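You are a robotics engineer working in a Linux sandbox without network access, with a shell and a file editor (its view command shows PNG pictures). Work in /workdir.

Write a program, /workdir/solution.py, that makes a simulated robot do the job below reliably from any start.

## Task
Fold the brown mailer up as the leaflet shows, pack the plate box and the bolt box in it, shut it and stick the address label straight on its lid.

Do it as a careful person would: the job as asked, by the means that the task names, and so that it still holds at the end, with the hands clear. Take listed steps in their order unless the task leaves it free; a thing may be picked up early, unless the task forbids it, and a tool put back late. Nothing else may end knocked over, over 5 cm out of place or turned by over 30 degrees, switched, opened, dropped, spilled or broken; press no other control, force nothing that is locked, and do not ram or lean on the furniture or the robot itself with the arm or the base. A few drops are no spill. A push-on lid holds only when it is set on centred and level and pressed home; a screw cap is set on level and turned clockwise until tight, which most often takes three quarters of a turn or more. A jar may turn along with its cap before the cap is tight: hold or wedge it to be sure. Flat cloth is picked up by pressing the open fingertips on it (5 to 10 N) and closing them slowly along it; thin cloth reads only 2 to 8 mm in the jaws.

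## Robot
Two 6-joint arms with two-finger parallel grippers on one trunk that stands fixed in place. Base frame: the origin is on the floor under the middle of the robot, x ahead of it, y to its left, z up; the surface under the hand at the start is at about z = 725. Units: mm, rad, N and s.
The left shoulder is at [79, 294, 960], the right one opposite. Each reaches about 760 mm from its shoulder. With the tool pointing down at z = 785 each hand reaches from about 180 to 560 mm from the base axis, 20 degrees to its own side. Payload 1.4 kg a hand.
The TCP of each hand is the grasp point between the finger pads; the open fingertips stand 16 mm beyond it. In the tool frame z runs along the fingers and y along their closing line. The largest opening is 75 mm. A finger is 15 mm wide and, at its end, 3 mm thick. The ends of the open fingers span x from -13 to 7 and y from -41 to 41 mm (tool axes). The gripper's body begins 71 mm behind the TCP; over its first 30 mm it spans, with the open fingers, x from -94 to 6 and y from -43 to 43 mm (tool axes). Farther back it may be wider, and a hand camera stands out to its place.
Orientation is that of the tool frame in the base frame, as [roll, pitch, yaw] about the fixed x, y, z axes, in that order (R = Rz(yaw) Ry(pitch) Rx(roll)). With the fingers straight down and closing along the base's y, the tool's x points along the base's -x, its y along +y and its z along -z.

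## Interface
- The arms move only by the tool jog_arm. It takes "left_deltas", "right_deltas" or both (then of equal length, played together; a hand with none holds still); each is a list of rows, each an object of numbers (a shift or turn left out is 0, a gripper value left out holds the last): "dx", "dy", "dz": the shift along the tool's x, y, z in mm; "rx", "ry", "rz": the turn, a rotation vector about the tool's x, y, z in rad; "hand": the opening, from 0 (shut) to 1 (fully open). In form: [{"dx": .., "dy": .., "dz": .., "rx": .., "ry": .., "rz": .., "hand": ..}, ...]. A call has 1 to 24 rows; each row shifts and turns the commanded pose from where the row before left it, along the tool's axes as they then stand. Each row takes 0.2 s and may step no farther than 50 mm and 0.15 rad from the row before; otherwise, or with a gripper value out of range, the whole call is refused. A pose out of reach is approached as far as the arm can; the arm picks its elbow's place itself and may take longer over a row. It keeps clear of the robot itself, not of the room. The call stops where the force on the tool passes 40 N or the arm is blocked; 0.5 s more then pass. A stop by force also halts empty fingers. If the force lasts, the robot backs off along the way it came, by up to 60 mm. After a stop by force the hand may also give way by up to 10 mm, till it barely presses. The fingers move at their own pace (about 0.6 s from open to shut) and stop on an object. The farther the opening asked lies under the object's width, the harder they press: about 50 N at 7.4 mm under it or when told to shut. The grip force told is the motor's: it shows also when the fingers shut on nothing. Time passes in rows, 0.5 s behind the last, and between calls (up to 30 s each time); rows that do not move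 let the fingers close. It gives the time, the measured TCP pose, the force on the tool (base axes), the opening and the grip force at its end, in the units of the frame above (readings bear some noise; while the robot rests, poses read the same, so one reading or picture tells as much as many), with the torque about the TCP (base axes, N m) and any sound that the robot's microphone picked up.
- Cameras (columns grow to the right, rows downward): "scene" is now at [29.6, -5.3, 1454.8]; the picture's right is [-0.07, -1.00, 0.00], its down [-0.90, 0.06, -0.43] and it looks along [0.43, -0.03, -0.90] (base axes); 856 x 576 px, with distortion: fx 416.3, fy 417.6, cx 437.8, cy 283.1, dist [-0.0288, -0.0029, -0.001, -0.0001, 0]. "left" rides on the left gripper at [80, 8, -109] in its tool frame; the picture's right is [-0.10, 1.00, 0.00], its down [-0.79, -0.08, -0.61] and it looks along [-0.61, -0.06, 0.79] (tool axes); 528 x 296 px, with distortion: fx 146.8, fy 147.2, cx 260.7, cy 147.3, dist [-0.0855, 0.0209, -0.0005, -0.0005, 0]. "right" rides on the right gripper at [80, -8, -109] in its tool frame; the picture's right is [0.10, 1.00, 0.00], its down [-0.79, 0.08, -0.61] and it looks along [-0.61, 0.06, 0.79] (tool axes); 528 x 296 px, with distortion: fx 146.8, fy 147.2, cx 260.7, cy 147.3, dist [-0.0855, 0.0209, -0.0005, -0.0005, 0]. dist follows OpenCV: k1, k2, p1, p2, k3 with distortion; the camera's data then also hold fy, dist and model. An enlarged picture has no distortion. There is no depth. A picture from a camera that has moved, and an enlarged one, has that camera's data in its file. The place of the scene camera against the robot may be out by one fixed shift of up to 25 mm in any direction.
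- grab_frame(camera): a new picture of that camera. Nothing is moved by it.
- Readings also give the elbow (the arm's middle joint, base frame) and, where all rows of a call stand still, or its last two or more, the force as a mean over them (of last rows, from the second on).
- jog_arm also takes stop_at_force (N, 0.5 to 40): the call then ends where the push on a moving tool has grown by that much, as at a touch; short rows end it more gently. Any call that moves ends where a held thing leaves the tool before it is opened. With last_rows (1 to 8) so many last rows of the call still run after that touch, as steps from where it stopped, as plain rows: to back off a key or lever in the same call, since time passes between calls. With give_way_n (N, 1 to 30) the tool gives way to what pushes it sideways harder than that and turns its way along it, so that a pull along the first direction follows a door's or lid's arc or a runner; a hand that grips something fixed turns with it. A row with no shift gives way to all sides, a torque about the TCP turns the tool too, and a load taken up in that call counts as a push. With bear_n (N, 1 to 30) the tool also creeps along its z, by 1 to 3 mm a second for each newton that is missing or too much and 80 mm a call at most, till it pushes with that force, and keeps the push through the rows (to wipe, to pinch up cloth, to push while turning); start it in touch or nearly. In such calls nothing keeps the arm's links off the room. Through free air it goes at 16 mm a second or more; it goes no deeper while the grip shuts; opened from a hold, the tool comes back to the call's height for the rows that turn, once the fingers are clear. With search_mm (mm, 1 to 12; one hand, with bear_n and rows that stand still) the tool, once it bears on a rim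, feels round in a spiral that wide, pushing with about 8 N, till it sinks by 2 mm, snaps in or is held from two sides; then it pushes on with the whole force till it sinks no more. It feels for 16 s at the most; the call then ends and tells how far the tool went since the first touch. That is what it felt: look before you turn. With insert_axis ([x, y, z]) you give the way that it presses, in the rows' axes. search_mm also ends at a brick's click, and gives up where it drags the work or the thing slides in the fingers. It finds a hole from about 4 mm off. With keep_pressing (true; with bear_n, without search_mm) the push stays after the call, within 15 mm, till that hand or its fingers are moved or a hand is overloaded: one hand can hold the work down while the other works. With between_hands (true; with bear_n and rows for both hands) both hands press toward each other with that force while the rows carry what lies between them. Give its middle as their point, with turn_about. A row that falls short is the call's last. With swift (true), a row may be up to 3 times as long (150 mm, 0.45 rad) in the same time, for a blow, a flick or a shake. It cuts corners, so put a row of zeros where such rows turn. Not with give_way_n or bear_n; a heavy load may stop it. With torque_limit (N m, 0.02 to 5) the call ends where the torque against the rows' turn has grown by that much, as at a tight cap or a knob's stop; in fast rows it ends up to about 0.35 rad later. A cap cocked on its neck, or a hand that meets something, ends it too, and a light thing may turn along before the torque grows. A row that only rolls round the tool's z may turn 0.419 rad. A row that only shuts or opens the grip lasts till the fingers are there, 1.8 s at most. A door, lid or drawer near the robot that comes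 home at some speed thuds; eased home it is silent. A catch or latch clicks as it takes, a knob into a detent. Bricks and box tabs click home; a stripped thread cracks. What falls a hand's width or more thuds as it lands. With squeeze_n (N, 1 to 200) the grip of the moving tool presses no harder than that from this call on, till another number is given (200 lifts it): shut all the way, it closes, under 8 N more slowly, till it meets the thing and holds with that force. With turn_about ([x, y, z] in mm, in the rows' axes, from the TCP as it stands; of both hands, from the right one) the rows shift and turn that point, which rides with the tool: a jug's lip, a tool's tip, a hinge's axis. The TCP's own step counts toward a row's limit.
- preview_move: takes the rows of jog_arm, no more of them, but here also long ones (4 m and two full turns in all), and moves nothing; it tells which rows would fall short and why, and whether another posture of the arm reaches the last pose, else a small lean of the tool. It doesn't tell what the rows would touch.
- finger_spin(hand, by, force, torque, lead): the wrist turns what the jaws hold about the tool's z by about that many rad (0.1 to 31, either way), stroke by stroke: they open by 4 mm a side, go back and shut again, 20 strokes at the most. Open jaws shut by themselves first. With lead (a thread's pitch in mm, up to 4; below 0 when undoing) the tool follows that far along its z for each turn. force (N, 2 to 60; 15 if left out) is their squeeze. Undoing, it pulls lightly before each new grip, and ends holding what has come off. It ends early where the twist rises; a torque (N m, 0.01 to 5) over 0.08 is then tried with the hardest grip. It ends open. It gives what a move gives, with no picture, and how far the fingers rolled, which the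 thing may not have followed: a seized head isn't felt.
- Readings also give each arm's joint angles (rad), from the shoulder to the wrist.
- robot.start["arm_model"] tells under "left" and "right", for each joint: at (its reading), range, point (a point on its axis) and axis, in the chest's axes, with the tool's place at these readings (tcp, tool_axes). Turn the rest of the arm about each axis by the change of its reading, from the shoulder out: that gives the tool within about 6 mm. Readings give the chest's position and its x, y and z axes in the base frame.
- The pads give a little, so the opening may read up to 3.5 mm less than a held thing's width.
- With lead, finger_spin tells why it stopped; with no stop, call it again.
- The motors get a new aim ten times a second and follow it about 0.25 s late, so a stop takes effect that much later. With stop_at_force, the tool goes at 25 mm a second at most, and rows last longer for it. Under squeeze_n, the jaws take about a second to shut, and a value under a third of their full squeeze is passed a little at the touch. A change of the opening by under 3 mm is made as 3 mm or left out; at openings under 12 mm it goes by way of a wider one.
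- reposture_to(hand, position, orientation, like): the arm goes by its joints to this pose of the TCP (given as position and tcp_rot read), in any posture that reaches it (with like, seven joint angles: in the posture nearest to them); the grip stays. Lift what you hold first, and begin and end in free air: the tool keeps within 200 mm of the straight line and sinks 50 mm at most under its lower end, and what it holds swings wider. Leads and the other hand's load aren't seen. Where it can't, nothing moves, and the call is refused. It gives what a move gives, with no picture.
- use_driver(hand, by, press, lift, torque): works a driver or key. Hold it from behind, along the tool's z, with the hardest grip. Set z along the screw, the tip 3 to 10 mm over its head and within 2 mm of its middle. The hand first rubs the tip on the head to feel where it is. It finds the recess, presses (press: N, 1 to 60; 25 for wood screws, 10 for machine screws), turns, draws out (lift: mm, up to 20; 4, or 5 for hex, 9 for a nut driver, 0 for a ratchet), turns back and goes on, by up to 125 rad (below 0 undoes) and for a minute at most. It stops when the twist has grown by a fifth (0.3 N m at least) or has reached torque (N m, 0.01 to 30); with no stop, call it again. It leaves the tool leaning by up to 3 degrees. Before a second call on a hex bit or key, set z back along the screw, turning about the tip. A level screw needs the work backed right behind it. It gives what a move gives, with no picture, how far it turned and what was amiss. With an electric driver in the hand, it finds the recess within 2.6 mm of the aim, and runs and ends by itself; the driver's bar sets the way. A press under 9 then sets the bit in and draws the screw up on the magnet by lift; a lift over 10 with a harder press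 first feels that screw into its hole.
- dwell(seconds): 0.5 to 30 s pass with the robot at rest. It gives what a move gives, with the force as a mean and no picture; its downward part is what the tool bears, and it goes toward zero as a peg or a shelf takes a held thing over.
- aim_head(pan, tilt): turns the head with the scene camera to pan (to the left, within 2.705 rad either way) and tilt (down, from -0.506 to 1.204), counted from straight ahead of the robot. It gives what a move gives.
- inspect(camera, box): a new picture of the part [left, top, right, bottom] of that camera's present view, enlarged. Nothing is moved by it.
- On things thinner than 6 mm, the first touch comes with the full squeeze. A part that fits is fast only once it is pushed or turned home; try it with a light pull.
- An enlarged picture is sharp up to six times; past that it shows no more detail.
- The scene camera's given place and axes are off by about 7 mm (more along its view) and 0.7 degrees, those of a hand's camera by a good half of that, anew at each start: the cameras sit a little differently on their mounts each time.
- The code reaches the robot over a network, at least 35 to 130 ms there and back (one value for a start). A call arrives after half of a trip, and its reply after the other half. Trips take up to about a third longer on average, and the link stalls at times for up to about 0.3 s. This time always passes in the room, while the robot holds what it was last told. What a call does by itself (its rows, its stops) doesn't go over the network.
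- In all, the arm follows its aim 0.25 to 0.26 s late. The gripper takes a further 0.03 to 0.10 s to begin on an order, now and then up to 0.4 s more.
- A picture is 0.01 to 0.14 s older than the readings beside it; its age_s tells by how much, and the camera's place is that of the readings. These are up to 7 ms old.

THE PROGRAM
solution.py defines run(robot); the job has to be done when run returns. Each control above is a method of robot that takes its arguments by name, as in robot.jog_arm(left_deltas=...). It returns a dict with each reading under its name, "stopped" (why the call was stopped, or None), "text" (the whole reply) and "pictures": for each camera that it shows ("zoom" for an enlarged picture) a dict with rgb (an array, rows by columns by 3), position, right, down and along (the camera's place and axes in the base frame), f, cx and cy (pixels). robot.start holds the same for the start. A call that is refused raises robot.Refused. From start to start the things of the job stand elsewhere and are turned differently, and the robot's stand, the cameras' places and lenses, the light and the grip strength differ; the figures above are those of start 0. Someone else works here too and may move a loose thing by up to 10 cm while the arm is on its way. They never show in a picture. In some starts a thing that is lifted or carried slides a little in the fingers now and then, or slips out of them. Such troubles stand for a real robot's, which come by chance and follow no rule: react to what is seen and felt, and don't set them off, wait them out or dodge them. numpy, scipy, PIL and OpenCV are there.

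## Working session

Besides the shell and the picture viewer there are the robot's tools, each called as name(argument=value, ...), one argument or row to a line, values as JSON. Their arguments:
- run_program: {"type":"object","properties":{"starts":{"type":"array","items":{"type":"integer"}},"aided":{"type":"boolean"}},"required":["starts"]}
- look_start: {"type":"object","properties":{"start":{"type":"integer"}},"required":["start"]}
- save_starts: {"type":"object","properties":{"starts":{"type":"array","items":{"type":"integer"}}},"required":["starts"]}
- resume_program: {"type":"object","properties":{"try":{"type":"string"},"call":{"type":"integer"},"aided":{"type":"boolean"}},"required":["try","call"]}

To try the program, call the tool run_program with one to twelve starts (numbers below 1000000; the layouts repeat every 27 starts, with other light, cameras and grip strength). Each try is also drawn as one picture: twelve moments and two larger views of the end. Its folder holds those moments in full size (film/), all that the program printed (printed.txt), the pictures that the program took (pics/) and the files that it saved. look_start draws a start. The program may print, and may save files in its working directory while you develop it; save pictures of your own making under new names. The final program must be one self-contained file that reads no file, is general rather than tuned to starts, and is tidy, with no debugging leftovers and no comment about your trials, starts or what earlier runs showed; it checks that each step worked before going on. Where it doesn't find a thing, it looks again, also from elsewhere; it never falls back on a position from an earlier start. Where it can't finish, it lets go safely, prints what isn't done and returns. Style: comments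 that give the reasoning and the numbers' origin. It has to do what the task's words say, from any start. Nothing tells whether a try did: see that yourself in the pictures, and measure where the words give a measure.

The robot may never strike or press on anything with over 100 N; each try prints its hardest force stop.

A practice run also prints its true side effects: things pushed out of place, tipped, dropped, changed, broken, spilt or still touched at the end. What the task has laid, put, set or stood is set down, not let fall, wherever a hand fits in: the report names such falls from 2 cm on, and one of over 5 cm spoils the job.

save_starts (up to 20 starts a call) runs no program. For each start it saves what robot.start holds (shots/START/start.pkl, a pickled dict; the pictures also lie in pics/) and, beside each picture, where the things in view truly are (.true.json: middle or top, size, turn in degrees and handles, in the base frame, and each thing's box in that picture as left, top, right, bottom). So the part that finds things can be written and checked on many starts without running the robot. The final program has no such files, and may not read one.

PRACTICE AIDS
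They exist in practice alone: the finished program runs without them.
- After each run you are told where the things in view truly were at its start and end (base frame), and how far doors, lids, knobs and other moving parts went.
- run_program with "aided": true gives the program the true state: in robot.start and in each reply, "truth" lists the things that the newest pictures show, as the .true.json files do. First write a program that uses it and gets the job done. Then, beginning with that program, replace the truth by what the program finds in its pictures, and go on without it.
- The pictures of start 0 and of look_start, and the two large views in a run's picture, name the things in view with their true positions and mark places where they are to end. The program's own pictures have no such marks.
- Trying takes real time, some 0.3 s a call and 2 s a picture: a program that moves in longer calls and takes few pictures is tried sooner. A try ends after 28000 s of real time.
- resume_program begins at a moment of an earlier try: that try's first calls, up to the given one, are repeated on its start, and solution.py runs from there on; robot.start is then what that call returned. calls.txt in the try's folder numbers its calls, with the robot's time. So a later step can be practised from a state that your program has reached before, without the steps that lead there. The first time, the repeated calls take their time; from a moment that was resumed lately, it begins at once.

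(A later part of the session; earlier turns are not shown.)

run_program(
  starts=[2,3,4,5,6,7,12,13,18,21,23,25],
  aided=true,
)

```text
start 2: the program ran to its end; ended at 1423 s after 740 calls; force stops 1, the hardest at 40 N; side effects: none; picture: runs/126_start2/film.png
truly, at the start (base frame, mm): brown mailer middle [465.0, 60.0, 726.0], turned -48.0 degrees; plate box middle [396.0, 341.0, 735.0], turned 65.0 degrees; brown mailer inside top [468.0, 62.0, 728.0], turned -48.0 degrees; bolt box middle [546.0, 464.0, 734.0], turned -98.0 degrees; address label middle [326.0, -228.0, 800.0], turned -117.0 degrees; brown mailer front wall middle [396.0, -2.0, 726.0], turned to 0.0 degrees (shut 90.0, open 0.0); brown mailer left front ear middle [308.0, 97.0, 726.0], turned to -0.0 degrees (shut 90.0, open 0.0); label feeder middle [367.0, -249.0, 762.0], turned -117.0 degrees; brown mailer right front ear middle [486.0, -100.0, 726.0], turned to -0.0 degrees (shut 90.0, open 0.0); brown mailer left inner wall middle [325.0, 215.0, 726.0], turned to 0.0 degrees (shut 90.0, open 0.0); brown mailer left wall top middle [348.0, 190.0, 726.0], turned to 0.0 degrees (shut 90.0, open 0.0); brown mailer left outer wall middle [371.0, 164.0, 726.0], turned to 0.0 degrees (shut 90.0, open 0.0); brown mailer left back ear middle [445.0, 220.0, 726.0], turned to 0.0 degrees (shut 90.0, open 0.0); brown mailer right outer wall middle [559.0, -44.0, 726.0], turned to 0.0 degrees (shut 90.0, open 0.0); brown mailer right wall top middle [582.0, -70.0, 726.0], turned to 0.0 degrees (shut 90.0, open 0.0); brown mailer back wall middle [534.0, 122.0, 726.0], turned to -0.0 degrees (shut 90.0, open 0.0)
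truly, at the end (base frame, mm): brown mailer middle [534.0, 28.0, 727.0], turned -57.0 degrees; plate box middle [396.0, 341.0, 735.0], turned 65.0 degrees; brown mailer inside top [537.0, 31.0, 728.0], turned -57.0 degrees; bolt box middle [546.0, 464.0, 734.0], turned -98.0 degrees; address label middle [326.0, -228.0, 800.0], turned -117.0 degrees; label feeder middle [367.0, -249.0, 762.0], turned -117.0 degrees; brown mailer left inner wall middle [418.0, 202.0, 732.0], turned to 9.6 degrees (shut 90.0, open 0.0); brown mailer left wall top middle [437.0, 174.0, 727.0], turned to -0.2 degrees (shut 90.0, open 0.0); brown mailer left outer wall middle [456.0, 145.0, 727.0], turned to 0.1 degrees (shut 90.0, open 0.0); brown mailer left back ear middle [537.0, 189.0, 727.0], turned to 0.1 degrees (shut 90.0, open 0.0); brown mailer left front ear middle [384.0, 88.0, 727.0], turned to -0.0 degrees (shut 90.0, open 0.0); brown mailer right front ear middle [530.0, -133.0, 727.0], turned to -0.0 degrees (shut 90.0, open 0.0); brown mailer left lid wing middle [622.0, 231.0, 727.0], turned to 0.0 degrees (shut 90.0, open 0.0)
truly, parts that move: brown mailer front wall turns from 90 (shut) to 0 (open) degrees: 0 at the start, 0 to 1.3 on the way, 0.7 at the end; brown mailer left front ear turns from 90 (shut) to 0 (open) degrees: -0 at the start, -0 to -0 on the way, -0 at the end; brown mailer right front ear turns from 90 (shut) to 0 (open) degrees: -0 at the start, -0 to 0.1 on the way, -0 at the end; brown mailer left inner wall turns from 90 (shut) to 0 (open) degrees: 0 at the start, 0 to 9.6 on the way, 9.6 at the end; brown mailer left wall top turns from 90 (shut) to 0 (open) degrees: 0 at the start, -0.3 to 0.2 on the way, -0.2 at the end; brown mailer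 left outer wall turns from 90 (shut) to 0 (open) degrees: 0 at the start, 0 to 0.2 on the way, 0.1 at the end; brown mailer left back ear turns from 90 (shut) to 0 (open) degrees: 0 at the start, 0 to 0.1 on the way, 0.1 at the end; brown mailer right outer wall turns from 90 (shut) to 0 (open) degrees: 0 at the start, 0 to 0.8 on the way, 0.5 at the end

start 3: the program ran to its end; ended at 1956 s after 962 calls; force stops 1, the hardest at 40 N; side effects: none; picture: runs/126_start3/film.png
truly, at the start (base frame, mm): brown mailer middle [317.0, -15.0, 726.0], turned 141.0 degrees; plate box middle [342.0, 360.0, 735.0], turned -168.0 degrees; brown mailer inside top [314.0, -18.0, 728.0], turned 141.0 degrees; bolt box middle [545.0, 196.0, 734.0], turned 18.0 degrees; address label middle [314.0, -396.0, 800.0], turned -114.0 degrees; brown mailer left back ear middle [362.0, -169.0, 726.0], turned to 0.0 degrees (shut 90.0, open 0.0); brown mailer back wall middle [258.0, -87.0, 726.0], turned to -0.0 degrees (shut 90.0, open 0.0); brown mailer right front ear middle [272.0, 140.0, 726.0], turned to -0.0 degrees (shut 90.0, open 0.0); brown mailer left lid wing middle [293.0, -234.0, 726.0], turned to 0.0 degrees (shut 90.0, open 0.0); brown mailer lid middle [200.0, -158.0, 726.0], turned to -0.0 degrees (shut 90.0, open 0.0); brown mailer front wall middle [375.0, 57.0, 726.0], turned to 0.0 degrees (shut 90.0, open 0.0); brown mailer left outer wall middle [425.0, -103.0, 726.0], turned to 0.0 degrees (shut 90.0, open 0.0); brown mailer right outer wall middle [208.0, 74.0, 726.0], turned to 0.0 degrees (shut 90.0, open 0.0); brown mailer left wall top middle [453.0, -125.0, 726.0], turned to 0.0 degrees (shut 90.0, open 0.0); brown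 mailer right wall top middle [181.0, 96.0, 726.0], turned to 0.0 degrees (shut 90.0, open 0.0); brown mailer right inner wall middle [155.0, 117.0, 726.0], turned to 0.0 degrees (shut 90.0, open 0.0)
truly, at the end (base frame, mm): brown mailer middle [393.0, -76.0, 726.0], turned -96.0 degrees; plate box middle [342.0, 360.0, 735.0], turned -168.0 degrees; brown mailer inside top [397.0, -77.0, 728.0], turned -96.0 degrees; bolt box middle [545.0, 197.0, 734.0], turned 17.0 degrees; address label middle [314.0, -396.0, 800.0], turned -114.0 degrees; label feeder middle [356.0, -414.0, 762.0], turned -114.0 degrees; brown mailer right inner wall middle [372.0, -283.0, 736.0], turned to 17.2 degrees (shut 90.0, open 0.0); brown mailer right front ear middle [312.0, -201.0, 756.0], turned to -0.9 degrees (shut 90.0, open 0.0); brown mailer right wall top middle [376.0, -250.0, 727.0], turned to 0.7 degrees (shut 90.0, open 0.0); brown mailer right lid wing middle [499.0, -208.0, 837.0], turned to -1.5 degrees (shut 90.0, open 0.0); brown mailer right outer wall middle [379.0, -216.0, 727.0], turned to 0.0 degrees (shut 90.0, open 0.0); brown mailer right back ear middle [455.0, -215.0, 753.0], turned to -0.6 degrees (shut 90.0, open 0.0); brown mailer front wall middle [325.0, -70.0, 757.0], turned to 78.9 degrees (shut 90.0, open 0.0); brown mailer lid middle [509.0, -88.0, 836.0], turned to -0.1 degrees (shut 90.0, open 0.0); brown mailer tuck flap middle [549.0, -92.0, 914.0], turned to -0.0 degrees (shut 90.0, open 0.0); brown mailer left wall top middle [407.0, 71.0, 780.0], turned to 20.8 degrees (shut 90.0, open 0.0)
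truly, parts that move: brown mailer left back ear turns from 90 (shut) to 0 (open) degrees: 0 at the start, -3.2 to 158.6 on the way, 87.8 at the end; brown mailer back wall turns from 90 (shut) to 0 (open) degrees: -0 at the start, -0.1 to 81.9 on the way, 63 at the end; brown mailer right front ear turns from 90 (shut) to 0 (open) degrees: -0 at the start, -1.1 to 0.3 on the way, -0.9 at the end; brown mailer left lid wing turns from 90 (shut) to 0 (open) degrees: 0 at the start, -11.8 to 51.1 on the way, 16.7 at the end; brown mailer lid turns from 90 (shut) to 0 (open) degrees: -0 at the start, -0.5 to 4.3 on the way, -0.1 at the end; brown mailer front wall turns from 90 (shut) to 0 (open) degrees: 0 at the start, 0 to 134.6 on the way, 78.9 at the end; brown mailer left outer wall turns from 90 (shut) to 0 (open) degrees: 0 at the start, -0.2 to 93.5 on the way, 85.9 at the end; brown mailer right outer wall turns from 90 (shut) to 0 (open) degrees: 0 at the start, 0 to 2.1 on the way, 0 at the end

start 4: the program ran to its end; ended at 2454 s after 1228 calls; force stops 1, the hardest at 55 N; side effects: none; picture: runs/126_start4/film.png
truly, at the start (base frame, mm): brown mailer middle [526.0, 241.0, 726.0], turned 155.0 degrees; plate box middle [444.0, 441.0, 735.0], turned 16.0 degrees; brown mailer inside top [524.0, 237.0, 728.0], turned 155.0 degrees; bolt box middle [502.0, 601.0, 734.0], turned 44.0 degrees; address label middle [359.0, -178.0, 800.0], turned -62.0 degrees; brown mailer right lid wing middle [337.0, 125.0, 726.0], turned to 0.0 degrees (shut 90.0, open 0.0); brown mailer tuck flap middle [409.0, -5.0, 726.0], turned to -0.0 degrees (shut 90.0, open 0.0); label feeder middle [399.0, -157.0, 762.0], turned -62.0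 degrees; brown mailer lid middle [447.0, 74.0, 726.0], turned to -0.0 degrees (shut 90.0, open 0.0); brown mailer right back ear middle [367.0, 214.0, 726.0], turned to 0.0 degrees (shut 90.0, open 0.0); brown mailer back wall middle [486.0, 156.0, 726.0], turned to -0.0 degrees (shut 90.0, open 0.0); brown mailer left lid wing middle [555.0, 21.0, 726.0], turned to 0.0 degrees (shut 90.0, open 0.0); brown mailer right inner wall middle [337.0, 330.0, 726.0], turned to 0.0 degrees (shut 90.0, open 0.0); brown mailer right outer wall middle [399.0, 301.0, 726.0], turned to 0.0 degrees (shut 90.0, open 0.0); brown mailer right wall top middle [368.0, 316.0, 726.0], turned to 0.0 degrees (shut 90.0, open 0.0); brown mailer left back ear middle [606.0, 101.0, 726.0], turned to 0.0 degrees (shut 90.0, open 0.0)
truly, at the end (base frame, mm): brown mailer middle [461.0, 108.0, 726.0], turned -67.0 degrees; address label middle [448.0, 98.0, 788.0], turned -70.0 degrees; brown mailer left wall top middle [420.0, 205.0, 790.0], turned to 84.3 degrees (shut 90.0, open 0.0); brown mailer left outer wall middle [419.0, 208.0, 758.0], turned to 89.6 degrees (shut 90.0, open 0.0); brown mailer left front ear middle [388.0, 191.0, 757.0], turned to 89.5 degrees (shut 90.0, open 0.0); brown mailer left lid wing middle [423.0, 197.0, 764.0], turned to 89.1 degrees (shut 90.0, open 0.0); brown mailer left inner wall middle [422.0, 201.0, 759.0], turned to 95.0 degrees (shut 90.0, open 0.0); label feeder middle [400.0, -161.0, 762.0], turned -64.0 degrees; brown mailer lid middle [461.0, 108.0, 787.0], turned to 91.0 degrees (shut 90.0, open 0.0); brown mailer front wall middle [404.0, 84.0, 758.0], turned to 89.2 degrees (shut 90.0, open 0.0); brown mailer tuck flap middle [407.0,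 85.0, 757.0], turned to 88.6 degrees (shut 90.0, open 0.0); brown mailer back wall middle [517.0, 131.0, 758.0], turned to 91.2 degrees (shut 90.0, open 0.0)
truly, parts that move: brown mailer right lid wing turns from 90 (shut) to 0 (open) degrees: 0 at the start, -0.4 to 146.4 on the way, 89 at the end; brown mailer tuck flap turns from 90 (shut) to 0 (open) degrees: -0 at the start, -6.6 to 134.2 on the way, 88.6 at the end; brown mailer lid turns from 90 (shut) to 0 (open) degrees: -0 at the start, -36.6 to 91.5 on the way, 91 at the end; brown mailer right back ear turns from 90 (shut) to 0 (open) degrees: 0 at the start, -6.6 to 160.9 on the way, 89.6 at the end; brown mailer back wall turns from 90 (shut) to 0 (open) degrees: -0 at the start, -0.1 to 91.2 on the way, 91.2 at the end; brown mailer left lid wing turns from 90 (shut) to 0 (open) degrees: 0 at the start, -8.9 to 143.3 on the way, 89.1 at the end; brown mailer right inner wall turns from 90 (shut) to 0 (open) degrees: 0 at the start, 0 to 110.2 on the way, 86.7 at the end; brown mailer right outer wall turns from 90 (shut) to 0 (open) degrees: 0 at the start, -1.4 to 90.5 on the way, 89.6 at the end

start 5: the program ran to its end; ended at 1672 s after 901 calls; force stops 0; side effects: none; picture: runs/126_start5/film.png
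truly, at the start (base frame, mm): brown mailer middle [386.0, 91.0, 726.0], turned -126.0 degrees; plate box middle [368.0, 436.0, 735.0], turned -27.0 degrees; brown mailer inside top [389.0, 88.0, 728.0], turned -126.0 degrees; bolt box middle [517.0, 490.0, 734.0], turned 1.0 degrees; address label middle [319.0, -256.0, 800.0], turned -105.0 degrees; label feeder middle [363.0, -268.0, 762.0], turned -105.0 degrees; brown mailer left front ear middle [390.0, 252.0, 726.0], turned to -0.0 degrees (shut 90.0, open 0.0); brown mailer front wall middle [311.0, 145.0, 726.0], turned to 0.0 degrees (shut 90.0, open 0.0); brown mailer left outer wall middle [469.0, 204.0, 726.0], turned to 0.0 degrees (shut 90.0, open 0.0); brown mailer left wall top middle [489.0, 232.0, 726.0], turned to 0.0 degrees (shut 90.0, open 0.0); brown mailer left inner wall middle [509.0, 260.0, 726.0], turned to 0.0 degrees (shut 90.0, open 0.0); brown mailer right lid wing middle [465.0, -116.0, 726.0], turned to 0.0 degrees (shut 90.0, open 0.0); brown mailer right front ear middle [234.0, 38.0, 726.0], turned to -0.0 degrees (shut 90.0, open 0.0); brown mailer left back ear middle [538.0, 144.0, 726.0], turned to 0.0 degrees (shut 90.0, open 0.0); brown mailer right back ear middle [382.0, -70.0, 726.0], turned to 0.0 degrees (shut 90.0, open 0.0); brown mailer right inner wall middle [263.0, -78.0, 726.0], turned to 0.0 degrees (shut 90.0, open 0.0)
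truly, at the end (base frame, mm): brown mailer middle [294.0, 267.0, 813.0], turned -131.0 degrees; plate box middle [368.0, 436.0, 735.0], turned -27.0 degrees; brown mailer inside top [293.0, 268.0, 809.0], turned -131.0 degrees; bolt box middle [517.0, 490.0, 734.0], turned 1.0 degrees; address label middle [319.0, -256.0, 800.0], turned -105.0 degrees; brown mailer left outer wall middle [394.0, 349.0, 801.0], turned to 53.4 degrees (shut 90.0, open 0.0); brown mailer left front ear middle [397.0, 317.0, 827.0], turned to 89.2 degrees (shut 90.0, open 0.0); brown mailer left back ear middle [369.0, 342.0, 770.0], turned to 89.3 degrees (shut 90.0, open 0.0); brown mailer left wall top middle [424.0, 347.0, 786.0], turned to 46.0 degrees (shut 90.0, open 0.0); brown mailer left inner wall middle [409.0, 319.0, 781.0], turned to 71.5 degrees (shut 90.0, open 0.0); label feeder middle [363.0, -268.0, 762.0], turned -105.0 degrees; brown mailer front wall middle [339.0, 227.0, 849.0], turned to 88.7 degrees (shut 90.0, open 0.0); brown mailer back wall middle [290.0, 272.0, 745.0], turned to 90.5 degrees (shut 90.0, open 0.0); brown mailer left lid wing middle [435.0, 305.0, 728.0], turned to -3.9 degrees (shut 90.0, open 0.0); strap tab middle [474.0, -825.0, 748.0], turned 2.0 degrees; brown mailer lid middle [355.0, 215.0, 728.0], turned to 32.0 degrees (shut 90.0, open 0.0)
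truly, parts that move: brown mailer left front ear turns from 90 (shut) to 0 (open) degrees: -0 at the start, -0.6 to 157.6 on the way, 89.2 at the end; brown mailer front wall turns from 90 (shut) to 0 (open) degrees: 0 at the start, 0 to 134.2 on the way, 88.7 at the end; brown mailer left outer wall turns from 90 (shut) to 0 (open) degrees: 0 at the start, -0.1 to 93.1 on the way, 53.4 at the end; brown mailer left wall top turns from 90 (shut) to 0 (open) degrees: 0 at the start, 0 to 79.5 on the way, 46 at the end; brown mailer left inner wall turns from 90 (shut) to 0 (open) degrees: 0 at the start, 0 to 122.8 on the way, 71.5 at the end; brown mailer right lid wing turns from 90 (shut) to 0 (open) degrees: 0 at the start, -8.4 to 50.5 on the way, 0.2 at the end; brown mailer right front ear turns from 90 (shut) to 0 (open) degrees: -0 at the start, -7.3 to 154.7 on the way, 89.5 at the end; brown mailer left back ear turns from 90 (shut) to 0 (open) degrees: 0 at the start, -3.6 to 156.8 on the way, 89.3 at the end

start 6: the program ran to its end; ended at 1709 s after 887 calls; force stops 3, the hardest at 40 N; side effects: kit box right side is still touched; picture: runs/126_start6/film.png
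truly, at the start (base frame, mm): brown mailer middle [524.0, 84.0, 726.0], turned 95.0 degrees; plate box middle [353.0, 425.0, 735.0], turned -121.0 degrees; brown mailer inside top [520.0, 83.0, 728.0], turned 95.0 degrees; bolt box middle [498.0, 382.0, 734.0], turned -112.0 degrees; address label middle [314.0, -279.0, 800.0], turned -70.0 degrees; brown mailer left lid wing middle [351.0, -54.0, 726.0], turned to 0.0 degrees (shut 90.0, open 0.0); brown mailer tuck flap middle [253.0, 58.0, 726.0], turned to -0.0 degrees (shut 90.0, open 0.0); brown mailer lid middle [340.0, 66.0, 726.0], turned to -0.0 degrees (shut 90.0, open 0.0); brown mailer left back ear middle [445.0, -57.0, 726.0], turned to 0.0 degrees (shut 90.0, open 0.0); brown mailer back wall middle [431.0, 75.0, 726.0], turned to -0.0 degrees (shut 90.0, open 0.0); brown mailer right lid wing middle [328.0, 186.0, 726.0], turned to 0.0 degrees (shut 90.0, open 0.0); label feeder middle [357.0, -263.0, 762.0], turned -70.0 degrees; brown mailer right back ear middle [420.0, 207.0, 726.0], turned to 0.0 degrees (shut 90.0, open 0.0); brown mailer left outer wall middle [537.0, -56.0, 726.0], turned to 0.0 degrees (shut 90.0, open 0.0); brown mailer left wall top middle [541.0, -90.0, 726.0], turned to 0.0 degrees (shut 90.0, open 0.0); brown mailer right wall top middle [507.0, 258.0, 726.0], turned to 0.0 degrees (shut 90.0, open 0.0)
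truly, at the end (base frame, mm): brown mailer middle [451.0, 34.0, 727.0], turned -83.0 degrees; plate box middle [353.0, 425.0, 735.0], turned -121.0 degrees; brown mailer inside top [455.0, 34.0, 728.0], turned -83.0 degrees; bolt box middle [498.0, 382.0, 734.0], turned -112.0 degrees; address label middle [314.0, -279.0, 800.0], turned -70.0 degrees; brown mailer right outer wall middle [468.0, -105.0, 726.0], turned to -0.0 degrees (shut 90.0, open 0.0); brown mailer right wall top middle [473.0, -140.0, 727.0], turned to 0.2 degrees (shut 90.0, open 0.0); brown mailer right front ear middle [397.0, -106.0, 755.0], turned to -1.3 degrees (shut 90.0, open 0.0); brown mailer right back ear middle [545.0, -88.0, 752.0], turned to -1.5 degrees (shut 90.0, open 0.0); brown mailer right inner wall middle [477.0, -172.0, 735.0], turned to 15.9 degrees (shut 90.0, open 0.0); brown mailer front wall middle [381.0, 25.0, 757.0], turned to 73.6 degrees (shut 90.0, open 0.0); brown mailer back wall middle [529.0, 44.0, 753.0], turned to 57.2 degrees (shut 90.0, open 0.0); brown mailer right lid wing middle [593.0, -70.0, 831.0], turned to 2.8 degrees (shut 90.0, open 0.0); brown mailer lid middle [578.0, 50.0, 830.0], turned to -0.6 degrees (shut 90.0, open 0.0); label feeder middle [357.0, -263.0, 762.0], turned -70.0 degrees; brown mailer left front ear middle [394.0, 133.0, 763.0], turned to 88.4 degrees (shut 90.0, open 0.0)
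truly, parts that move: brown mailer left lid wing turns from 90 (shut) to 0 (open) degrees: 0 at the start, 0 to 34.3 on the way, 12.3 at the end; brown mailer tuck flap turns from 90 (shut) to 0 (open) degrees: -0 at the start, -0 to 0.1 on the way, 0.1 at the end; brown mailer lid turns from 90 (shut) to 0 (open) degrees: -0 at the start, -1 to 4.5 on the way, -0.6 at the end; brown mailer left back ear turns from 90 (shut) to 0 (open) degrees: 0 at the start, -3.5 to 157.4 on the way, 92 at the end; brown mailer back wall turns from 90 (shut) to 0 (open) degrees: -0 at the start, -0.1 to 80.8 on the way, 57.2 at the end; brown mailer right lid wing turns from 90 (shut) to 0 (open) degrees: 0 at the start, -10.3 to 51 on the way, 2.8 at the end; brown mailer right back ear turns from 90 (shut) to 0 (open) degrees: 0 at the start, -3.5 to 0.2 on the way, -1.5 at the end; brown mailer left outer wall turns from 90 (shut) to 0 (open) degrees: 0 at the start, -0.1 to 94.3 on the way, 52.5 at the end

start 7: the program ran to its end; ended at 1486 s after 749 calls; force stops 1, the hardest at 45 N; side effects: none; picture: runs/126_start7/film.png
truly, at the start (base frame, mm): brown mailer middle [437.0, 90.0, 726.0], turned -67.0 degrees; plate box middle [495.0, 412.0, 735.0], turned -18.0 degrees; brown mailer inside top [440.0, 91.0, 728.0], turned -67.0 degrees; bolt box middle [454.0, 582.0, 734.0], turned -170.0 degrees; address label middle [572.0, -272.0, 800.0], turned -60.0 degrees; brown mailer front wall middle [351.0, 53.0, 726.0], turned to 0.0 degrees (shut 90.0, open 0.0); brown mailer left inner wall middle [355.0, 282.0, 726.0], turned to 0.0 degrees (shut 90.0, open 0.0); brown mailer right front ear middle [404.0, -68.0, 726.0], turned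 to -0.0 degrees (shut 90.0, open 0.0); brown mailer left wall top middle [368.0, 251.0, 726.0], turned to 0.0 degrees (shut 90.0, open 0.0); brown mailer left back ear middle [469.0, 248.0, 726.0], turned to 0.0 degrees (shut 90.0, open 0.0); brown mailer left outer wall middle [382.0, 218.0, 726.0], turned to 0.0 degrees (shut 90.0, open 0.0); brown mailer right outer wall middle [492.0, -39.0, 726.0], turned to 0.0 degrees (shut 90.0, open 0.0); brown mailer left front ear middle [300.0, 175.0, 726.0], turned to -0.0 degrees (shut 90.0, open 0.0); brown mailer right wall top middle [505.0, -71.0, 726.0], turned to 0.0 degrees (shut 90.0, open 0.0); brown mailer left lid wing middle [560.0, 273.0, 726.0], turned to 0.0 degrees (shut 90.0, open 0.0); brown mailer right inner wall middle [519.0, -103.0, 726.0], turned to 0.0 degrees (shut 90.0, open 0.0)
truly, at the end (base frame, mm): brown mailer middle [423.0, 105.0, 726.0], turned -91.0 degrees; plate box middle [495.0, 412.0, 735.0], turned -18.0 degrees; brown mailer inside top [427.0, 105.0, 728.0], turned -91.0 degrees; bolt box middle [454.0, 582.0, 734.0], turned -170.0 degrees; address label middle [572.0, -272.0, 800.0], turned -60.0 degrees; brown mailer left lid wing middle [487.0, 224.0, 851.0], turned to 10.8 degrees (shut 90.0, open 0.0); brown mailer left wall top middle [425.0, 210.0, 789.0], turned to 91.4 degrees (shut 90.0, open 0.0); brown mailer left front ear middle [390.0, 211.0, 758.0], turned to 89.5 degrees (shut 90.0, open 0.0); brown mailer left outer wall middle [425.0, 214.0, 758.0], turned to 89.5 degrees (shut 90.0, open 0.0); brown mailer left inner wall middle [425.0, 206.0, 758.0], turned to 87.9 degrees (shut 90.0, open 0.0); brown mailer left back ear middle [460.0, 209.0, 758.0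], turned to 89.5 degrees (shut 90.0, open 0.0); brown mailer tuck flap middle [493.0, 104.0, 937.0], turned to -0.2 degrees (shut 90.0, open 0.0); brown mailer front wall middle [360.0, 106.0, 758.0], turned to 87.9 degrees (shut 90.0, open 0.0); brown mailer lid middle [489.0, 104.0, 849.0], turned to -0.8 degrees (shut 90.0, open 0.0); brown mailer back wall middle [485.0, 104.0, 758.0], turned to 88.3 degrees (shut 90.0, open 0.0); label feeder middle [611.0, -249.0, 762.0], turned -60.0 degrees
truly, parts that move: brown mailer front wall turns from 90 (shut) to 0 (open) degrees: 0 at the start, 0 to 127.9 on the way, 87.9 at the end; brown mailer left inner wall turns from 90 (shut) to 0 (open) degrees: 0 at the start, 0 to 122.4 on the way, 87.9 at the end; brown mailer right front ear turns from 90 (shut) to 0 (open) degrees: -0 at the start, -0 to 160.6 on the way, 89.5 at the end; brown mailer left wall top turns from 90 (shut) to 0 (open) degrees: 0 at the start, 0 to 92.4 on the way, 91.4 at the end; brown mailer left back ear turns from 90 (shut) to 0 (open) degrees: 0 at the start, -2.8 to 157.9 on the way, 89.5 at the end; brown mailer left outer wall turns from 90 (shut) to 0 (open) degrees: 0 at the start, 0 to 94 on the way, 89.5 at the end; brown mailer right outer wall turns from 90 (shut) to 0 (open) degrees: 0 at the start, 0 to 90.5 on the way, 51.1 at the end; brown mailer left front ear turns from 90 (shut) to 0 (open) degrees: -0 at the start, -0 to 160.4 on the way, 89.5 at the end

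start 12: the program ran to its end; ended at 2434 s after 1555 calls; force stops 2, the hardest at 54 N; side effects: none; picture: runs/126_start12/film.png
truly, at the start (base frame, mm): brown mailer middle [488.0, -43.0, 726.0], turned -42.0 degrees; plate box middle [376.0, 388.0, 735.0], turned -52.0 degrees; brown mailer inside top [491.0, -40.0, 728.0], turned -42.0 degrees; bolt box middle [512.0, 345.0, 734.0], turned 141.0 degrees; address label middle [499.0, -284.0, 800.0], turned -104.0 degrees; brown mailer left inner wall middle [332.0, 97.0, 726.0], turned to 0.0 degrees (shut 90.0, open 0.0); brown mailer left front ear middle [328.0, -23.0, 726.0], turned to -0.0 degrees (shut 90.0, open 0.0); brown mailer left wall top middle [358.0, 74.0, 726.0], turned to 0.0 degrees (shut 90.0, open 0.0); brown mailer left back ear middle [450.0, 114.0, 726.0], turned to 0.0 degrees (shut 90.0, open 0.0); brown mailer left outer wall middle [384.0, 51.0, 726.0], turned to 0.0 degrees (shut 90.0, open 0.0); brown mailer left lid wing middle [522.0, 176.0, 726.0], turned to 0.0 degrees (shut 90.0, open 0.0); brown mailer front wall middle [426.0, -112.0, 726.0], turned to 0.0 degrees (shut 90.0, open 0.0); brown mailer back wall middle [550.0, 27.0, 726.0], turned to -0.0 degrees (shut 90.0, open 0.0); brown mailer lid middle [611.0, 95.0, 726.0], turned to -0.0 degrees (shut 90.0, open 0.0); brown mailer right front ear middle [526.0, -199.0, 726.0], turned to -0.0 degrees (shut 90.0, open 0.0); brown mailer tuck flap middle [669.0, 160.0, 726.0], turned to -0.0 degrees (shut 90.0, open 0.0)
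truly, at the end (base frame, mm): brown mailer middle [555.0, 109.0, 726.0], turned -3.0 degrees; plate box middle [539.0, 143.0, 738.0], turned -179.0 degrees; brown mailer inside top [555.0, 113.0, 728.0], turned -3.0 degrees; bolt box middle [501.0, 238.0, 734.0], turned -150.0 degrees; address label middle [499.0, -284.0, 800.0], turned -104.0 degrees; brown mailer left lid wing middle [438.0, 170.0, 850.0], turned to 6.0 degrees (shut 90.0, open 0.0); label feeder middle [543.0, -295.0, 762.0], turned -104.0 degrees; brown mailer tuck flap middle [558.0, 160.0, 937.0], turned to 1.1 degrees (shut 90.0, open 0.0); brown mailer lid middle [558.0, 167.0, 849.0], turned to 4.4 degrees (shut 90.0, open 0.0); brown mailer left wall top middle [450.0, 114.0, 790.0], turned to 87.0 degrees (shut 90.0, open 0.0); brown mailer left outer wall middle [447.0, 114.0, 758.0], turned to 89.6 degrees (shut 90.0, open 0.0); brown mailer left inner wall middle [454.0, 113.0, 759.0], turned to 92.3 degrees (shut 90.0, open 0.0); brown mailer back wall middle [558.0, 170.0, 758.0], turned to 89.5 degrees (shut 90.0, open 0.0)
truly, parts that move: brown mailer left inner wall turns from 90 (shut) to 0 (open) degrees: 0 at the start, 0 to 121.9 on the way, 92.3 at the end; brown mailer left front ear turns from 90 (shut) to 0 (open) degrees: -0 at the start, -1.4 to 152.6 on the way, 89.5 at the end; brown mailer left wall top turns from 90 (shut) to 0 (open) degrees: 0 at the start, -1.8 to 89.4 on the way, 87 at the end; brown mailer left back ear turns from 90 (shut) to 0 (open) degrees: 0 at the start, -3.6 to 156.9 on the way, 89.5 at the end; brown mailer left outer wall turns from 90 (shut) to 0 (open) degrees: 0 at the start, 0 to 93 on the way, 89.6 at the end; brown mailer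 left lid wing turns from 90 (shut) to 0 (open) degrees: 0 at the start, -10.9 to 51.1 on the way, 6 at the end; brown mailer front wall turns from 90 (shut) to 0 (open) degrees: 0 at the start, 0 to 134.9 on the way, 90.6 at the end; brown mailer back wall turns from 90 (shut) to 0 (open) degrees: -0 at the start, -0 to 91.2 on the way, 89.5 at the end

start 13: the program ran to its end; ended at 392 s after 243 calls; force stops 0; side effects: none; picture: runs/126_start13/film.png
truly, at the start (base frame, mm): brown mailer middle [486.0, 255.0, 726.0], turned -89.0 degrees; plate box middle [299.0, 599.0, 735.0], turned -98.0 degrees; brown mailer inside top [490.0, 255.0, 728.0], turned -89.0 degrees; bolt box middle [518.0, 574.0, 734.0], turned 122.0 degrees; address label middle [423.0, -187.0, 800.0], turned -53.0 degrees; brown mailer left front ear middle [392.0, 386.0, 726.0], turned to -0.0 degrees (shut 90.0, open 0.0); brown mailer right front ear middle [397.0, 121.0, 726.0], turned to -0.0 degrees (shut 90.0, open 0.0); brown mailer left wall top middle [483.0, 430.0, 726.0], turned to 0.0 degrees (shut 90.0, open 0.0); brown mailer left outer wall middle [483.0, 395.0, 726.0], turned to 0.0 degrees (shut 90.0, open 0.0); brown mailer left inner wall middle [482.0, 464.0, 726.0], turned to 0.0 degrees (shut 90.0, open 0.0); brown mailer right inner wall middle [491.0, 46.0, 726.0], turned to 0.0 degrees (shut 90.0, open 0.0); label feeder middle [460.0, -160.0, 762.0], turned -53.0 degrees; brown mailer right wall top middle [490.0, 81.0, 726.0], turned to 0.0 degrees (shut 90.0, open 0.0); brown mailer front wall middle [394.0, 253.0, 726.0], turned to 0.0 degrees (shut 90.0, open 0.0); brown mailer right outer wall middle [489.0, 115.0,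 726.0], turned to 0.0 degrees (shut 90.0, open 0.0); brown mailer left back ear middle [575.0, 390.0, 726.0], turned to 0.0 degrees (shut 90.0, open 0.0)
truly, at the end (base frame, mm): brown mailer middle [486.0, 255.0, 727.0], turned -89.0 degrees; plate box middle [299.0, 599.0, 735.0], turned -98.0 degrees; brown mailer inside top [490.0, 255.0, 728.0], turned -89.0 degrees; bolt box middle [518.0, 574.0, 734.0], turned 122.0 degrees; address label middle [423.0, -187.0, 800.0], turned -53.0 degrees; brown mailer left front ear middle [392.0, 386.0, 727.0], turned to 0.0 degrees (shut 90.0, open 0.0); brown mailer front wall middle [394.0, 253.0, 726.0], turned to -0.0 degrees (shut 90.0, open 0.0); brown mailer left outer wall middle [483.0, 395.0, 727.0], turned to 0.0 degrees (shut 90.0, open 0.0); brown mailer left wall top middle [483.0, 430.0, 727.0], turned to -0.0 degrees (shut 90.0, open 0.0); brown mailer left inner wall middle [482.0, 464.0, 727.0], turned to -0.0 degrees (shut 90.0, open 0.0); label feeder middle [460.0, -160.0, 762.0], turned -53.0 degrees; brown mailer left back ear middle [575.0, 390.0, 727.0], turned to 0.0 degrees (shut 90.0, open 0.0); brown mailer right front ear middle [397.0, 121.0, 727.0], turned to 0.0 degrees (shut 90.0, open 0.0); brown mailer back wall middle [579.0, 257.0, 726.0], turned to -0.0 degrees (shut 90.0, open 0.0); brown mailer right outer wall middle [489.0, 115.0, 727.0], turned to -0.0 degrees (shut 90.0, open 0.0); brown mailer left lid wing middle [669.0, 380.0, 726.0], turned to 0.0 degrees (shut 90.0, open 0.0)
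truly, parts that move: brown mailer left front ear turns from 90 (shut) to 0 (open) degrees: -0 at the start, -0 to -0 on the way, 0 at the end; brown mailer right front ear turns from 90 (shut) to 0 (open) degrees: -0 at the start, -0 to -0 on the way, 0 at the end; brown mailer left wall top turns from 90 (shut) to 0 (open) degrees: 0 at the start, 0 to 0 on the way, -0 at the end; brown mailer left outer wall turns from 90 (shut) to 0 (open) degrees: 0 at the start, 0 to 0 on the way, 0 at the end; brown mailer left inner wall turns from 90 (shut) to 0 (open) degrees: 0 at the start, 0 to 0 on the way, -0 at the end; brown mailer right inner wall turns from 90 (shut) to 0 (open) degrees: 0 at the start, 0 to 0 on the way, -0 at the end; brown mailer right wall top turns from 90 (shut) to 0 (open) degrees: 0 at the start, 0 to 0 on the way, -0 at the end; brown mailer front wall turns from 90 (shut) to 0 (open) degrees: 0 at the start, 0 to 0 on the way, -0 at the end

start 18: the program ran to its end; ended at 2136 s after 1075 calls; force stops 0; side effects: none; picture: runs/126_start18/film.png
truly, at the start (base frame, mm): brown mailer middle [388.0, 95.0, 726.0], turned 144.0 degrees; plate box middle [356.0, 351.0, 735.0], turned 85.0 degrees; brown mailer inside top [386.0, 91.0, 728.0], turned 144.0 degrees; bolt box middle [592.0, 409.0, 734.0], turned -127.0 degrees; address label middle [342.0, -288.0, 800.0], turned -113.0 degrees; brown mailer lid middle [281.0, -55.0, 726.0], turned to -0.0 degrees (shut 90.0, open 0.0); brown mailer right front ear middle [334.0, 246.0, 726.0], turned to -0.0 degrees (shut 90.0, open 0.0); brown mailer back wall middle [334.0, 19.0, 726.0], turned to -0.0 degrees (shut 90.0, open 0.0); brown mailer tuck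 flap middle [230.0, -127.0, 726.0], turned to -0.0 degrees (shut 90.0, open 0.0); brown mailer right outer wall middle [275.0, 176.0, 726.0], turned to 0.0 degrees (shut 90.0, open 0.0); brown mailer right wall top middle [246.0, 196.0, 726.0], turned to 0.0 degrees (shut 90.0, open 0.0); brown mailer right lid wing middle [183.0, 14.0, 726.0], turned to 0.0 degrees (shut 90.0, open 0.0); brown mailer right inner wall middle [218.0, 216.0, 726.0], turned to 0.0 degrees (shut 90.0, open 0.0); brown mailer left lid wing middle [378.0, -126.0, 726.0], turned to 0.0 degrees (shut 90.0, open 0.0); brown mailer front wall middle [442.0, 170.0, 726.0], turned to 0.0 degrees (shut 90.0, open 0.0); brown mailer right back ear middle [227.0, 97.0, 726.0], turned to 0.0 degrees (shut 90.0, open 0.0)
truly, at the end (base frame, mm): brown mailer middle [443.0, 35.0, 726.0], turned -72.0 degrees; address label middle [437.0, 27.0, 789.0], turned -74.0 degrees; label feeder middle [384.0, -306.0, 762.0], turned -113.0 degrees; brown mailer left wall top middle [411.0, 135.0, 789.0], turned to 90.5 degrees (shut 90.0, open 0.0); brown mailer left outer wall middle [410.0, 138.0, 758.0], turned to 89.6 degrees (shut 90.0, open 0.0); brown mailer left front ear middle [378.0, 124.0, 757.0], turned to 89.5 degrees (shut 90.0, open 0.0); brown mailer left inner wall middle [412.0, 131.0, 758.0], turned to 88.8 degrees (shut 90.0, open 0.0); brown mailer left lid wing middle [414.0, 127.0, 764.0], turned to 89.1 degrees (shut 90.0, open 0.0); brown mailer right front ear middle [443.0, -76.0, 757.0], turned to 89.5 degrees (shut 90.0, open 0.0); brown mailer right wall top middle [476.0, -66.0, 790.0], turned to 82.2 degrees (shut 90.0, open 0.0); brown mailer right outer wall middle [477.0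, -69.0, 758.0], turned to 89.6 degrees (shut 90.0, open 0.0); leaflet middle [694.0, -313.0, 858.0], turned -91.0 degrees; brown mailer right inner wall middle [474.0, -62.0, 759.0], turned to 97.1 degrees (shut 90.0, open 0.0); brown mailer right lid wing middle [473.0, -58.0, 764.0], turned to 89.1 degrees (shut 90.0, open 0.0); brown mailer lid middle [444.0, 35.0, 787.0], turned to 91.1 degrees (shut 90.0, open 0.0); brown mailer front wall middle [384.0, 16.0, 758.0], turned to 89.3 degrees (shut 90.0, open 0.0)
truly, parts that move: brown mailer lid turns from 90 (shut) to 0 (open) degrees: -0 at the start, -36 to 91.5 on the way, 91.1 at the end; brown mailer right front ear turns from 90 (shut) to 0 (open) degrees: -0 at the start, -0.3 to 152.8 on the way, 89.5 at the end; brown mailer back wall turns from 90 (shut) to 0 (open) degrees: -0 at the start, -0 to 91.2 on the way, 91.1 at the end; brown mailer tuck flap turns from 90 (shut) to 0 (open) degrees: -0 at the start, -7.4 to 131.5 on the way, 88.5 at the end; brown mailer right outer wall turns from 90 (shut) to 0 (open) degrees: 0 at the start, 0 to 90.5 on the way, 89.6 at the end; brown mailer right wall top turns from 90 (shut) to 0 (open) degrees: 0 at the start, -0.3 to 83.8 on the way, 82.2 at the end; brown mailer right lid wing turns from 90 (shut) to 0 (open) degrees: 0 at the start, -1.2 to 146.1 on the way, 89.1 at the end; brown mailer right inner wall turns from 90 (shut) to 0 (open) degrees: 0 at the start, 0 to 130.6 on the way, 97.1 at the end

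start 21: the program ran to its end; ended at 1376 s after 715 calls; force stops 1, the hardest at 40 N; side effects: none; picture: runs/126_start21/film.png
truly, at the start (base frame, mm): brown mailer middle [487.0, 141.0, 726.0], turned -35.0 degrees; plate box middle [323.0, 417.0, 735.0], turned 173.0 degrees; brown mailer inside top [489.0, 145.0, 728.0], turned -35.0 degrees; bolt box middle [526.0, 478.0, 734.0], turned -39.0 degrees; address label middle [489.0, -246.0, 800.0], turned -127.0 degrees; brown mailer left inner wall middle [315.0, 260.0, 726.0], turned to 0.0 degrees (shut 90.0, open 0.0); brown mailer left back ear middle [430.0, 292.0, 726.0], turned to 0.0 degrees (shut 90.0, open 0.0); brown mailer left wall top middle [343.0, 241.0, 726.0], turned to 0.0 degrees (shut 90.0, open 0.0); brown mailer left outer wall middle [372.0, 221.0, 726.0], turned to 0.0 degrees (shut 90.0, open 0.0); brown mailer left lid wing middle [493.0, 362.0, 726.0], turned to 0.0 degrees (shut 90.0, open 0.0); brown mailer left front ear middle [326.0, 141.0, 726.0], turned to -0.0 degrees (shut 90.0, open 0.0); brown mailer front wall middle [434.0, 65.0, 726.0], turned to 0.0 degrees (shut 90.0, open 0.0); brown mailer back wall middle [540.0, 218.0, 726.0], turned to -0.0 degrees (shut 90.0, open 0.0); brown mailer lid middle [592.0, 293.0, 726.0], turned to -0.0 degrees (shut 90.0, open 0.0); brown mailer right front ear middle [544.0, -9.0, 726.0], turned to -0.0 degrees (shut 90.0, open 0.0); brown mailer tuck flap middle [642.0, 365.0, 726.0], turned to -0.0 degrees (shut 90.0, open 0.0)
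truly, at the end (base frame, mm): brown mailer middle [293.0, 371.0, 805.0], turned -91.0 degrees; plate box middle [323.0, 417.0, 735.0], turned 173.0 degrees; brown mailer inside top [294.0, 372.0, 801.0], turned -91.0 degrees; bolt box middle [526.0, 478.0, 734.0], turned -39.0 degrees; address label middle [489.0, -246.0, 800.0], turned -127.0 degrees; brown mailer left front ear middle [323.0, 471.0, 854.0], turned to 89.6 degrees (shut 90.0, open 0.0); brown mailer left outer wall middle [325.0, 479.0, 820.0], turned to 89.7 degrees (shut 90.0, open 0.0); brown mailer left inner wall middle [327.0, 471.0, 820.0], turned to 101.3 degrees (shut 90.0, open 0.0); brown mailer left wall top middle [357.0, 475.0, 821.0], turned to 77.9 degrees (shut 90.0, open 0.0); brown mailer left back ear middle [325.0, 480.0, 786.0], turned to 89.6 degrees (shut 90.0, open 0.0); brown mailer front wall middle [322.0, 363.0, 867.0], turned to 89.2 degrees (shut 90.0, open 0.0); brown mailer left lid wing middle [420.0, 497.0, 766.0], turned to 11.3 degrees (shut 90.0, open 0.0); brown mailer back wall middle [326.0, 379.0, 745.0], turned to 89.1 degrees (shut 90.0, open 0.0); brown mailer lid middle [418.0, 378.0, 746.0], turned to -0.1 degrees (shut 90.0, open 0.0); brown mailer right front ear middle [321.0, 262.0, 826.0], turned to 89.5 degrees (shut 90.0, open 0.0); brown mailer right inner wall middle [323.0, 271.0, 793.0], turned to 84.5 degrees (shut 90.0, open 0.0)
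truly, parts that move: brown mailer left inner wall turns from 90 (shut) to 0 (open) degrees: 0 at the start, 0 to 122.2 on the way, 101.3 at the end; brown mailer left back ear turns from 90 (shut) to 0 (open) degrees: 0 at the start, -4.1 to 153.6 on the way, 89.6 at the end; brown mailer left wall top turns from 90 (shut) to 0 (open) degrees: 0 at the start, -0.2 to 92.1 on the way, 77.9 at the end; brown mailer left outer wall turns from 90 (shut) to 0 (open) degrees: 0 at the start, -0.6 to 93.6 on the way, 89.7 at the end; brown mailer left lid wing turns from 90 (shut) to 0 (open) degrees: 0 at the start, -9.5 to 51.2 on the way, 11.3 at the end; brown mailer left front ear turns from 90 (shut) to 0 (open) degrees: -0 at the start, -0 to 155.1 on the way, 89.6 at the end; brown mailer front wall turns from 90 (shut) to 0 (open) degrees: 0 at the start, -0.1 to 130.1 on the way, 89.2 at the end; brown mailer back wall turns from 90 (shut) to 0 (open) degrees: -0 at the start, -0 to 89.1 on the way, 89.1 at the end

start 23: the program ran to its end; ended at 1793 s after 899 calls; force stops 2, the hardest at 40 N; side effects: none; picture: runs/126_start23/film.png
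truly, at the start (base frame, mm): brown mailer middle [436.0, 125.0, 726.0], turned 59.0 degrees; plate box middle [389.0, 431.0, 735.0], turned -11.0 degrees; brown mailer inside top [432.0, 127.0, 728.0], turned 59.0 degrees; bolt box middle [635.0, 449.0, 734.0], turned -24.0 degrees; address label middle [545.0, -276.0, 800.0], turned -126.0 degrees; brown mailer right lid wing middle [338.0, 323.0, 726.0], turned to 0.0 degrees (shut 90.0, open 0.0); brown mailer left inner wall middle [329.0, -55.0, 726.0], turned to 0.0 degrees (shut 90.0, open 0.0); brown mailer left wall top middle [346.0, -25.0, 726.0], turned to 0.0 degrees (shut 90.0, open 0.0); brown mailer left back ear middle [289.0, 58.0, 726.0], turned to 0.0 degrees (shut 90.0, open 0.0); brown mailer lid middle [277.0, 219.0, 726.0], turned to -0.0 degrees (shut 90.0, open 0.0); brown mailer left outer wall middle [364.0, 4.0, 726.0], turned to 0.0 degrees (shut 90.0, open 0.0); brown mailer right back ear middle [425.0, 285.0, 726.0], turned to 0.0 degrees (shut 90.0, open 0.0); brown mailer tuck flap middle [202.0, 264.0, 726.0], turned to -0.0 degrees (shut 90.0, open 0.0); brown mailer back wall middle [356.0, 172.0, 726.0], turned to -0.0 degrees (shut 90.0, open 0.0); brown mailer left lid wing middle [215.0, 116.0, 726.0], turned to 0.0 degrees (shut 90.0, open 0.0); brown mailer left front ear middle [447.0, -36.0, 726.0], turned to -0.0 degrees (shut 90.0, open 0.0)
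truly, at the end (base frame, mm): brown mailer middle [432.0, -7.0, 726.0], turned -70.0 degrees; address label middle [425.0, -12.0, 789.0], turned -72.0 degrees; label feeder middle [581.0, -303.0, 762.0], turned -126.0 degrees; brown mailer left wall top middle [397.0, 92.0, 790.0], turned to 89.7 degrees (shut 90.0, open 0.0); brown mailer right front ear middle [436.0, -118.0, 757.0], turned to 89.5 degrees (shut 90.0, open 0.0); brown mailer right wall top middle [468.0, -106.0, 789.0], turned to 93.0 degrees (shut 90.0, open 0.0); brown mailer left outer wall middle [396.0, 95.0, 758.0], turned to 89.6 degrees (shut 90.0, open 0.0); brown mailer left inner wall middle [398.0, 88.0, 759.0], turned to 89.6 degrees (shut 90.0, open 0.0); brown mailer left front ear middle [364.0, 80.0, 757.0], turned to 89.5 degrees (shut 90.0, open 0.0); brown mailer left lid wing middle [400.0, 84.0, 764.0], turned to 89.1 degrees (shut 90.0, open 0.0); brown mailer right outer wall middle [469.0, -109.0, 758.0], turned to 89.6 degrees (shut 90.0, open 0.0); brown mailer right lid wing middle [466.0, -99.0, 764.0], turned to 89.0 degrees (shut 90.0, open 0.0); brown mailer right inner wall middle [467.0, -103.0, 758.0], turned to 86.4 degrees (shut 90.0, open 0.0); brown mailer front wall middle [374.0, -28.0, 758.0], turned to 89.2 degrees (shut 90.0, open 0.0); brown mailer tuck flap middle [377.0, -27.0, 757.0], turned to 88.6 degrees (shut 90.0, open 0.0)
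truly, parts that move: brown mailer right lid wing turns from 90 (shut) to 0 (open) degrees: 0 at the start, -10.6 to 145.8 on the way, 89 at the end; brown mailer left inner wall turns from 90 (shut) to 0 (open) degrees: 0 at the start, 0 to 121.7 on the way, 89.6 at the end; brown mailer left wall top turns from 90 (shut) to 0 (open) degrees: 0 at the start, -0.3 to 91.1 on the way, 89.7 at the end; brown mailer left back ear turns from 90 (shut) to 0 (open) degrees: 0 at the start, -3.8 to 162.2 on the way, 89.6 at the end; brown mailer lid turns from 90 (shut) to 0 (open) degrees: -0 at the start, -35.5 to 91.4 on the way, 91 at the end; brown mailer left outer wall turns from 90 (shut) to 0 (open) degrees: 0 at the start, -0.1 to 94.8 on the way, 89.6 at the end; brown mailer right back ear turns from 90 (shut) to 0 (open) degrees: 0 at the start, -3.8 to 161.8 on the way, 89.6 at the end; brown mailer tuck flap turns from 90 (shut) to 0 (open) degrees: -0 at the start, -7.2 to 136.8 on the way, 88.6 at the end

start 25: the program ran to its end; ended at 2887 s after 1784 calls; force stops 1, the hardest at 40 N; side effects: none; picture: runs/126_start25/film.png
truly, at the start (base frame, mm): brown mailer middle [445.0, 136.0, 726.0], turned -92.0 degrees; plate box middle [441.0, 571.0, 735.0], turned -131.0 degrees; brown mailer inside top [449.0, 136.0, 728.0], turned -92.0 degrees; bolt box middle [590.0, 327.0, 734.0], turned -3.0 degrees; address label middle [565.0, -279.0, 800.0], turned -70.0 degrees; brown mailer left front ear middle [358.0, 272.0, 726.0], turned to -0.0 degrees (shut 90.0, open 0.0); brown mailer right front ear middle [348.0, 7.0, 726.0], turned to -0.0 degrees (shut 90.0, open 0.0); brown mailer front wall middle [352.0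, 139.0, 726.0], turned to 0.0 degrees (shut 90.0, open 0.0); brown mailer left outer wall middle [450.0, 276.0, 726.0], turned to 0.0 degrees (shut 90.0, open 0.0); brown mailer left wall top middle [451.0, 311.0, 726.0], turned to 0.0 degrees (shut 90.0, open 0.0); brown mailer right outer wall middle [439.0, -4.0, 726.0], turned to 0.0 degrees (shut 90.0, open 0.0); brown mailer right wall top middle [438.0, -39.0, 726.0], turned to 0.0 degrees (shut 90.0, open 0.0); brown mailer left inner wall middle [452.0, 345.0, 726.0], turned to 0.0 degrees (shut 90.0, open 0.0); brown mailer right inner wall middle [437.0, -73.0, 726.0], turned to 0.0 degrees (shut 90.0, open 0.0); brown mailer left back ear middle [541.0, 265.0, 726.0], turned to 0.0 degrees (shut 90.0, open 0.0); brown mailer right back ear middle [531.0, 0.0, 726.0], turned to 0.0 degrees (shut 90.0, open 0.0)
truly, at the end (base frame, mm): brown mailer middle [578.0, 234.0, 726.0], turned 31.0 degrees; plate box middle [550.0, 255.0, 738.0], turned -148.0 degrees; brown mailer inside top [576.0, 238.0, 728.0], turned 31.0 degrees; bolt box middle [604.0, 216.0, 737.0], turned 31.0 degrees; address label middle [565.0, -279.0, 800.0], turned -70.0 degrees; brown mailer left lid wing middle [441.0, 228.0, 850.0], turned to -2.3 degrees (shut 90.0, open 0.0); brown mailer tuck flap middle [543.0, 291.0, 937.0], turned to 0.1 degrees (shut 90.0, open 0.0); brown mailer lid middle [544.0, 289.0, 849.0], turned to -0.2 degrees (shut 90.0, open 0.0); brown mailer left back ear middle [470.0, 209.0, 757.0], turned to 88.9 degrees (shut 90.0, open 0.0); brown mailer left inner wall middle [461.0, 163.0, 796.0], turned to 75.5 degrees (shut 90.0, open 0.0); brown mailer back wall middle [546.0, 287.0, 758.0], turned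 to 88.6 degrees (shut 90.0, open 0.0); brown mailer left wall top middle [444.0, 152.0, 771.0], turned to 17.6 degrees (shut 90.0, open 0.0); brown mailer left outer wall middle [465.0, 165.0, 748.0], turned to 41.6 degrees (shut 90.0, open 0.0); brown mailer right lid wing middle [648.0, 351.0, 850.0], turned to 4.2 degrees (shut 90.0, open 0.0); brown mailer left front ear middle [506.0, 150.0, 757.0], turned to 88.9 degrees (shut 90.0, open 0.0); label feeder middle [607.0, -263.0, 762.0], turned -70.0 degrees
truly, parts that move: brown mailer left front ear turns from 90 (shut) to 0 (open) degrees: -0 at the start, -0.2 to 155.3 on the way, 88.9 at the end; brown mailer right front ear turns from 90 (shut) to 0 (open) degrees: -0 at the start, -0.2 to 152.6 on the way, 89.5 at the end; brown mailer front wall turns from 90 (shut) to 0 (open) degrees: 0 at the start, 0 to 133.8 on the way, 89.3 at the end; brown mailer left outer wall turns from 90 (shut) to 0 (open) degrees: 0 at the start, -0.1 to 93.1 on the way, 41.6 at the end; brown mailer left wall top turns from 90 (shut) to 0 (open) degrees: 0 at the start, 0 to 80.2 on the way, 17.6 at the end; brown mailer right outer wall turns from 90 (shut) to 0 (open) degrees: 0 at the start, 0 to 90.5 on the way, 89.6 at the end; brown mailer right wall top turns from 90 (shut) to 0 (open) degrees: 0 at the start, -0.2 to 95.3 on the way, 93.4 at the end; brown mailer left inner wall turns from 90 (shut) to 0 (open) degrees: 0 at the start, 0 to 121.4 on the way, 75.5 at the end
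```

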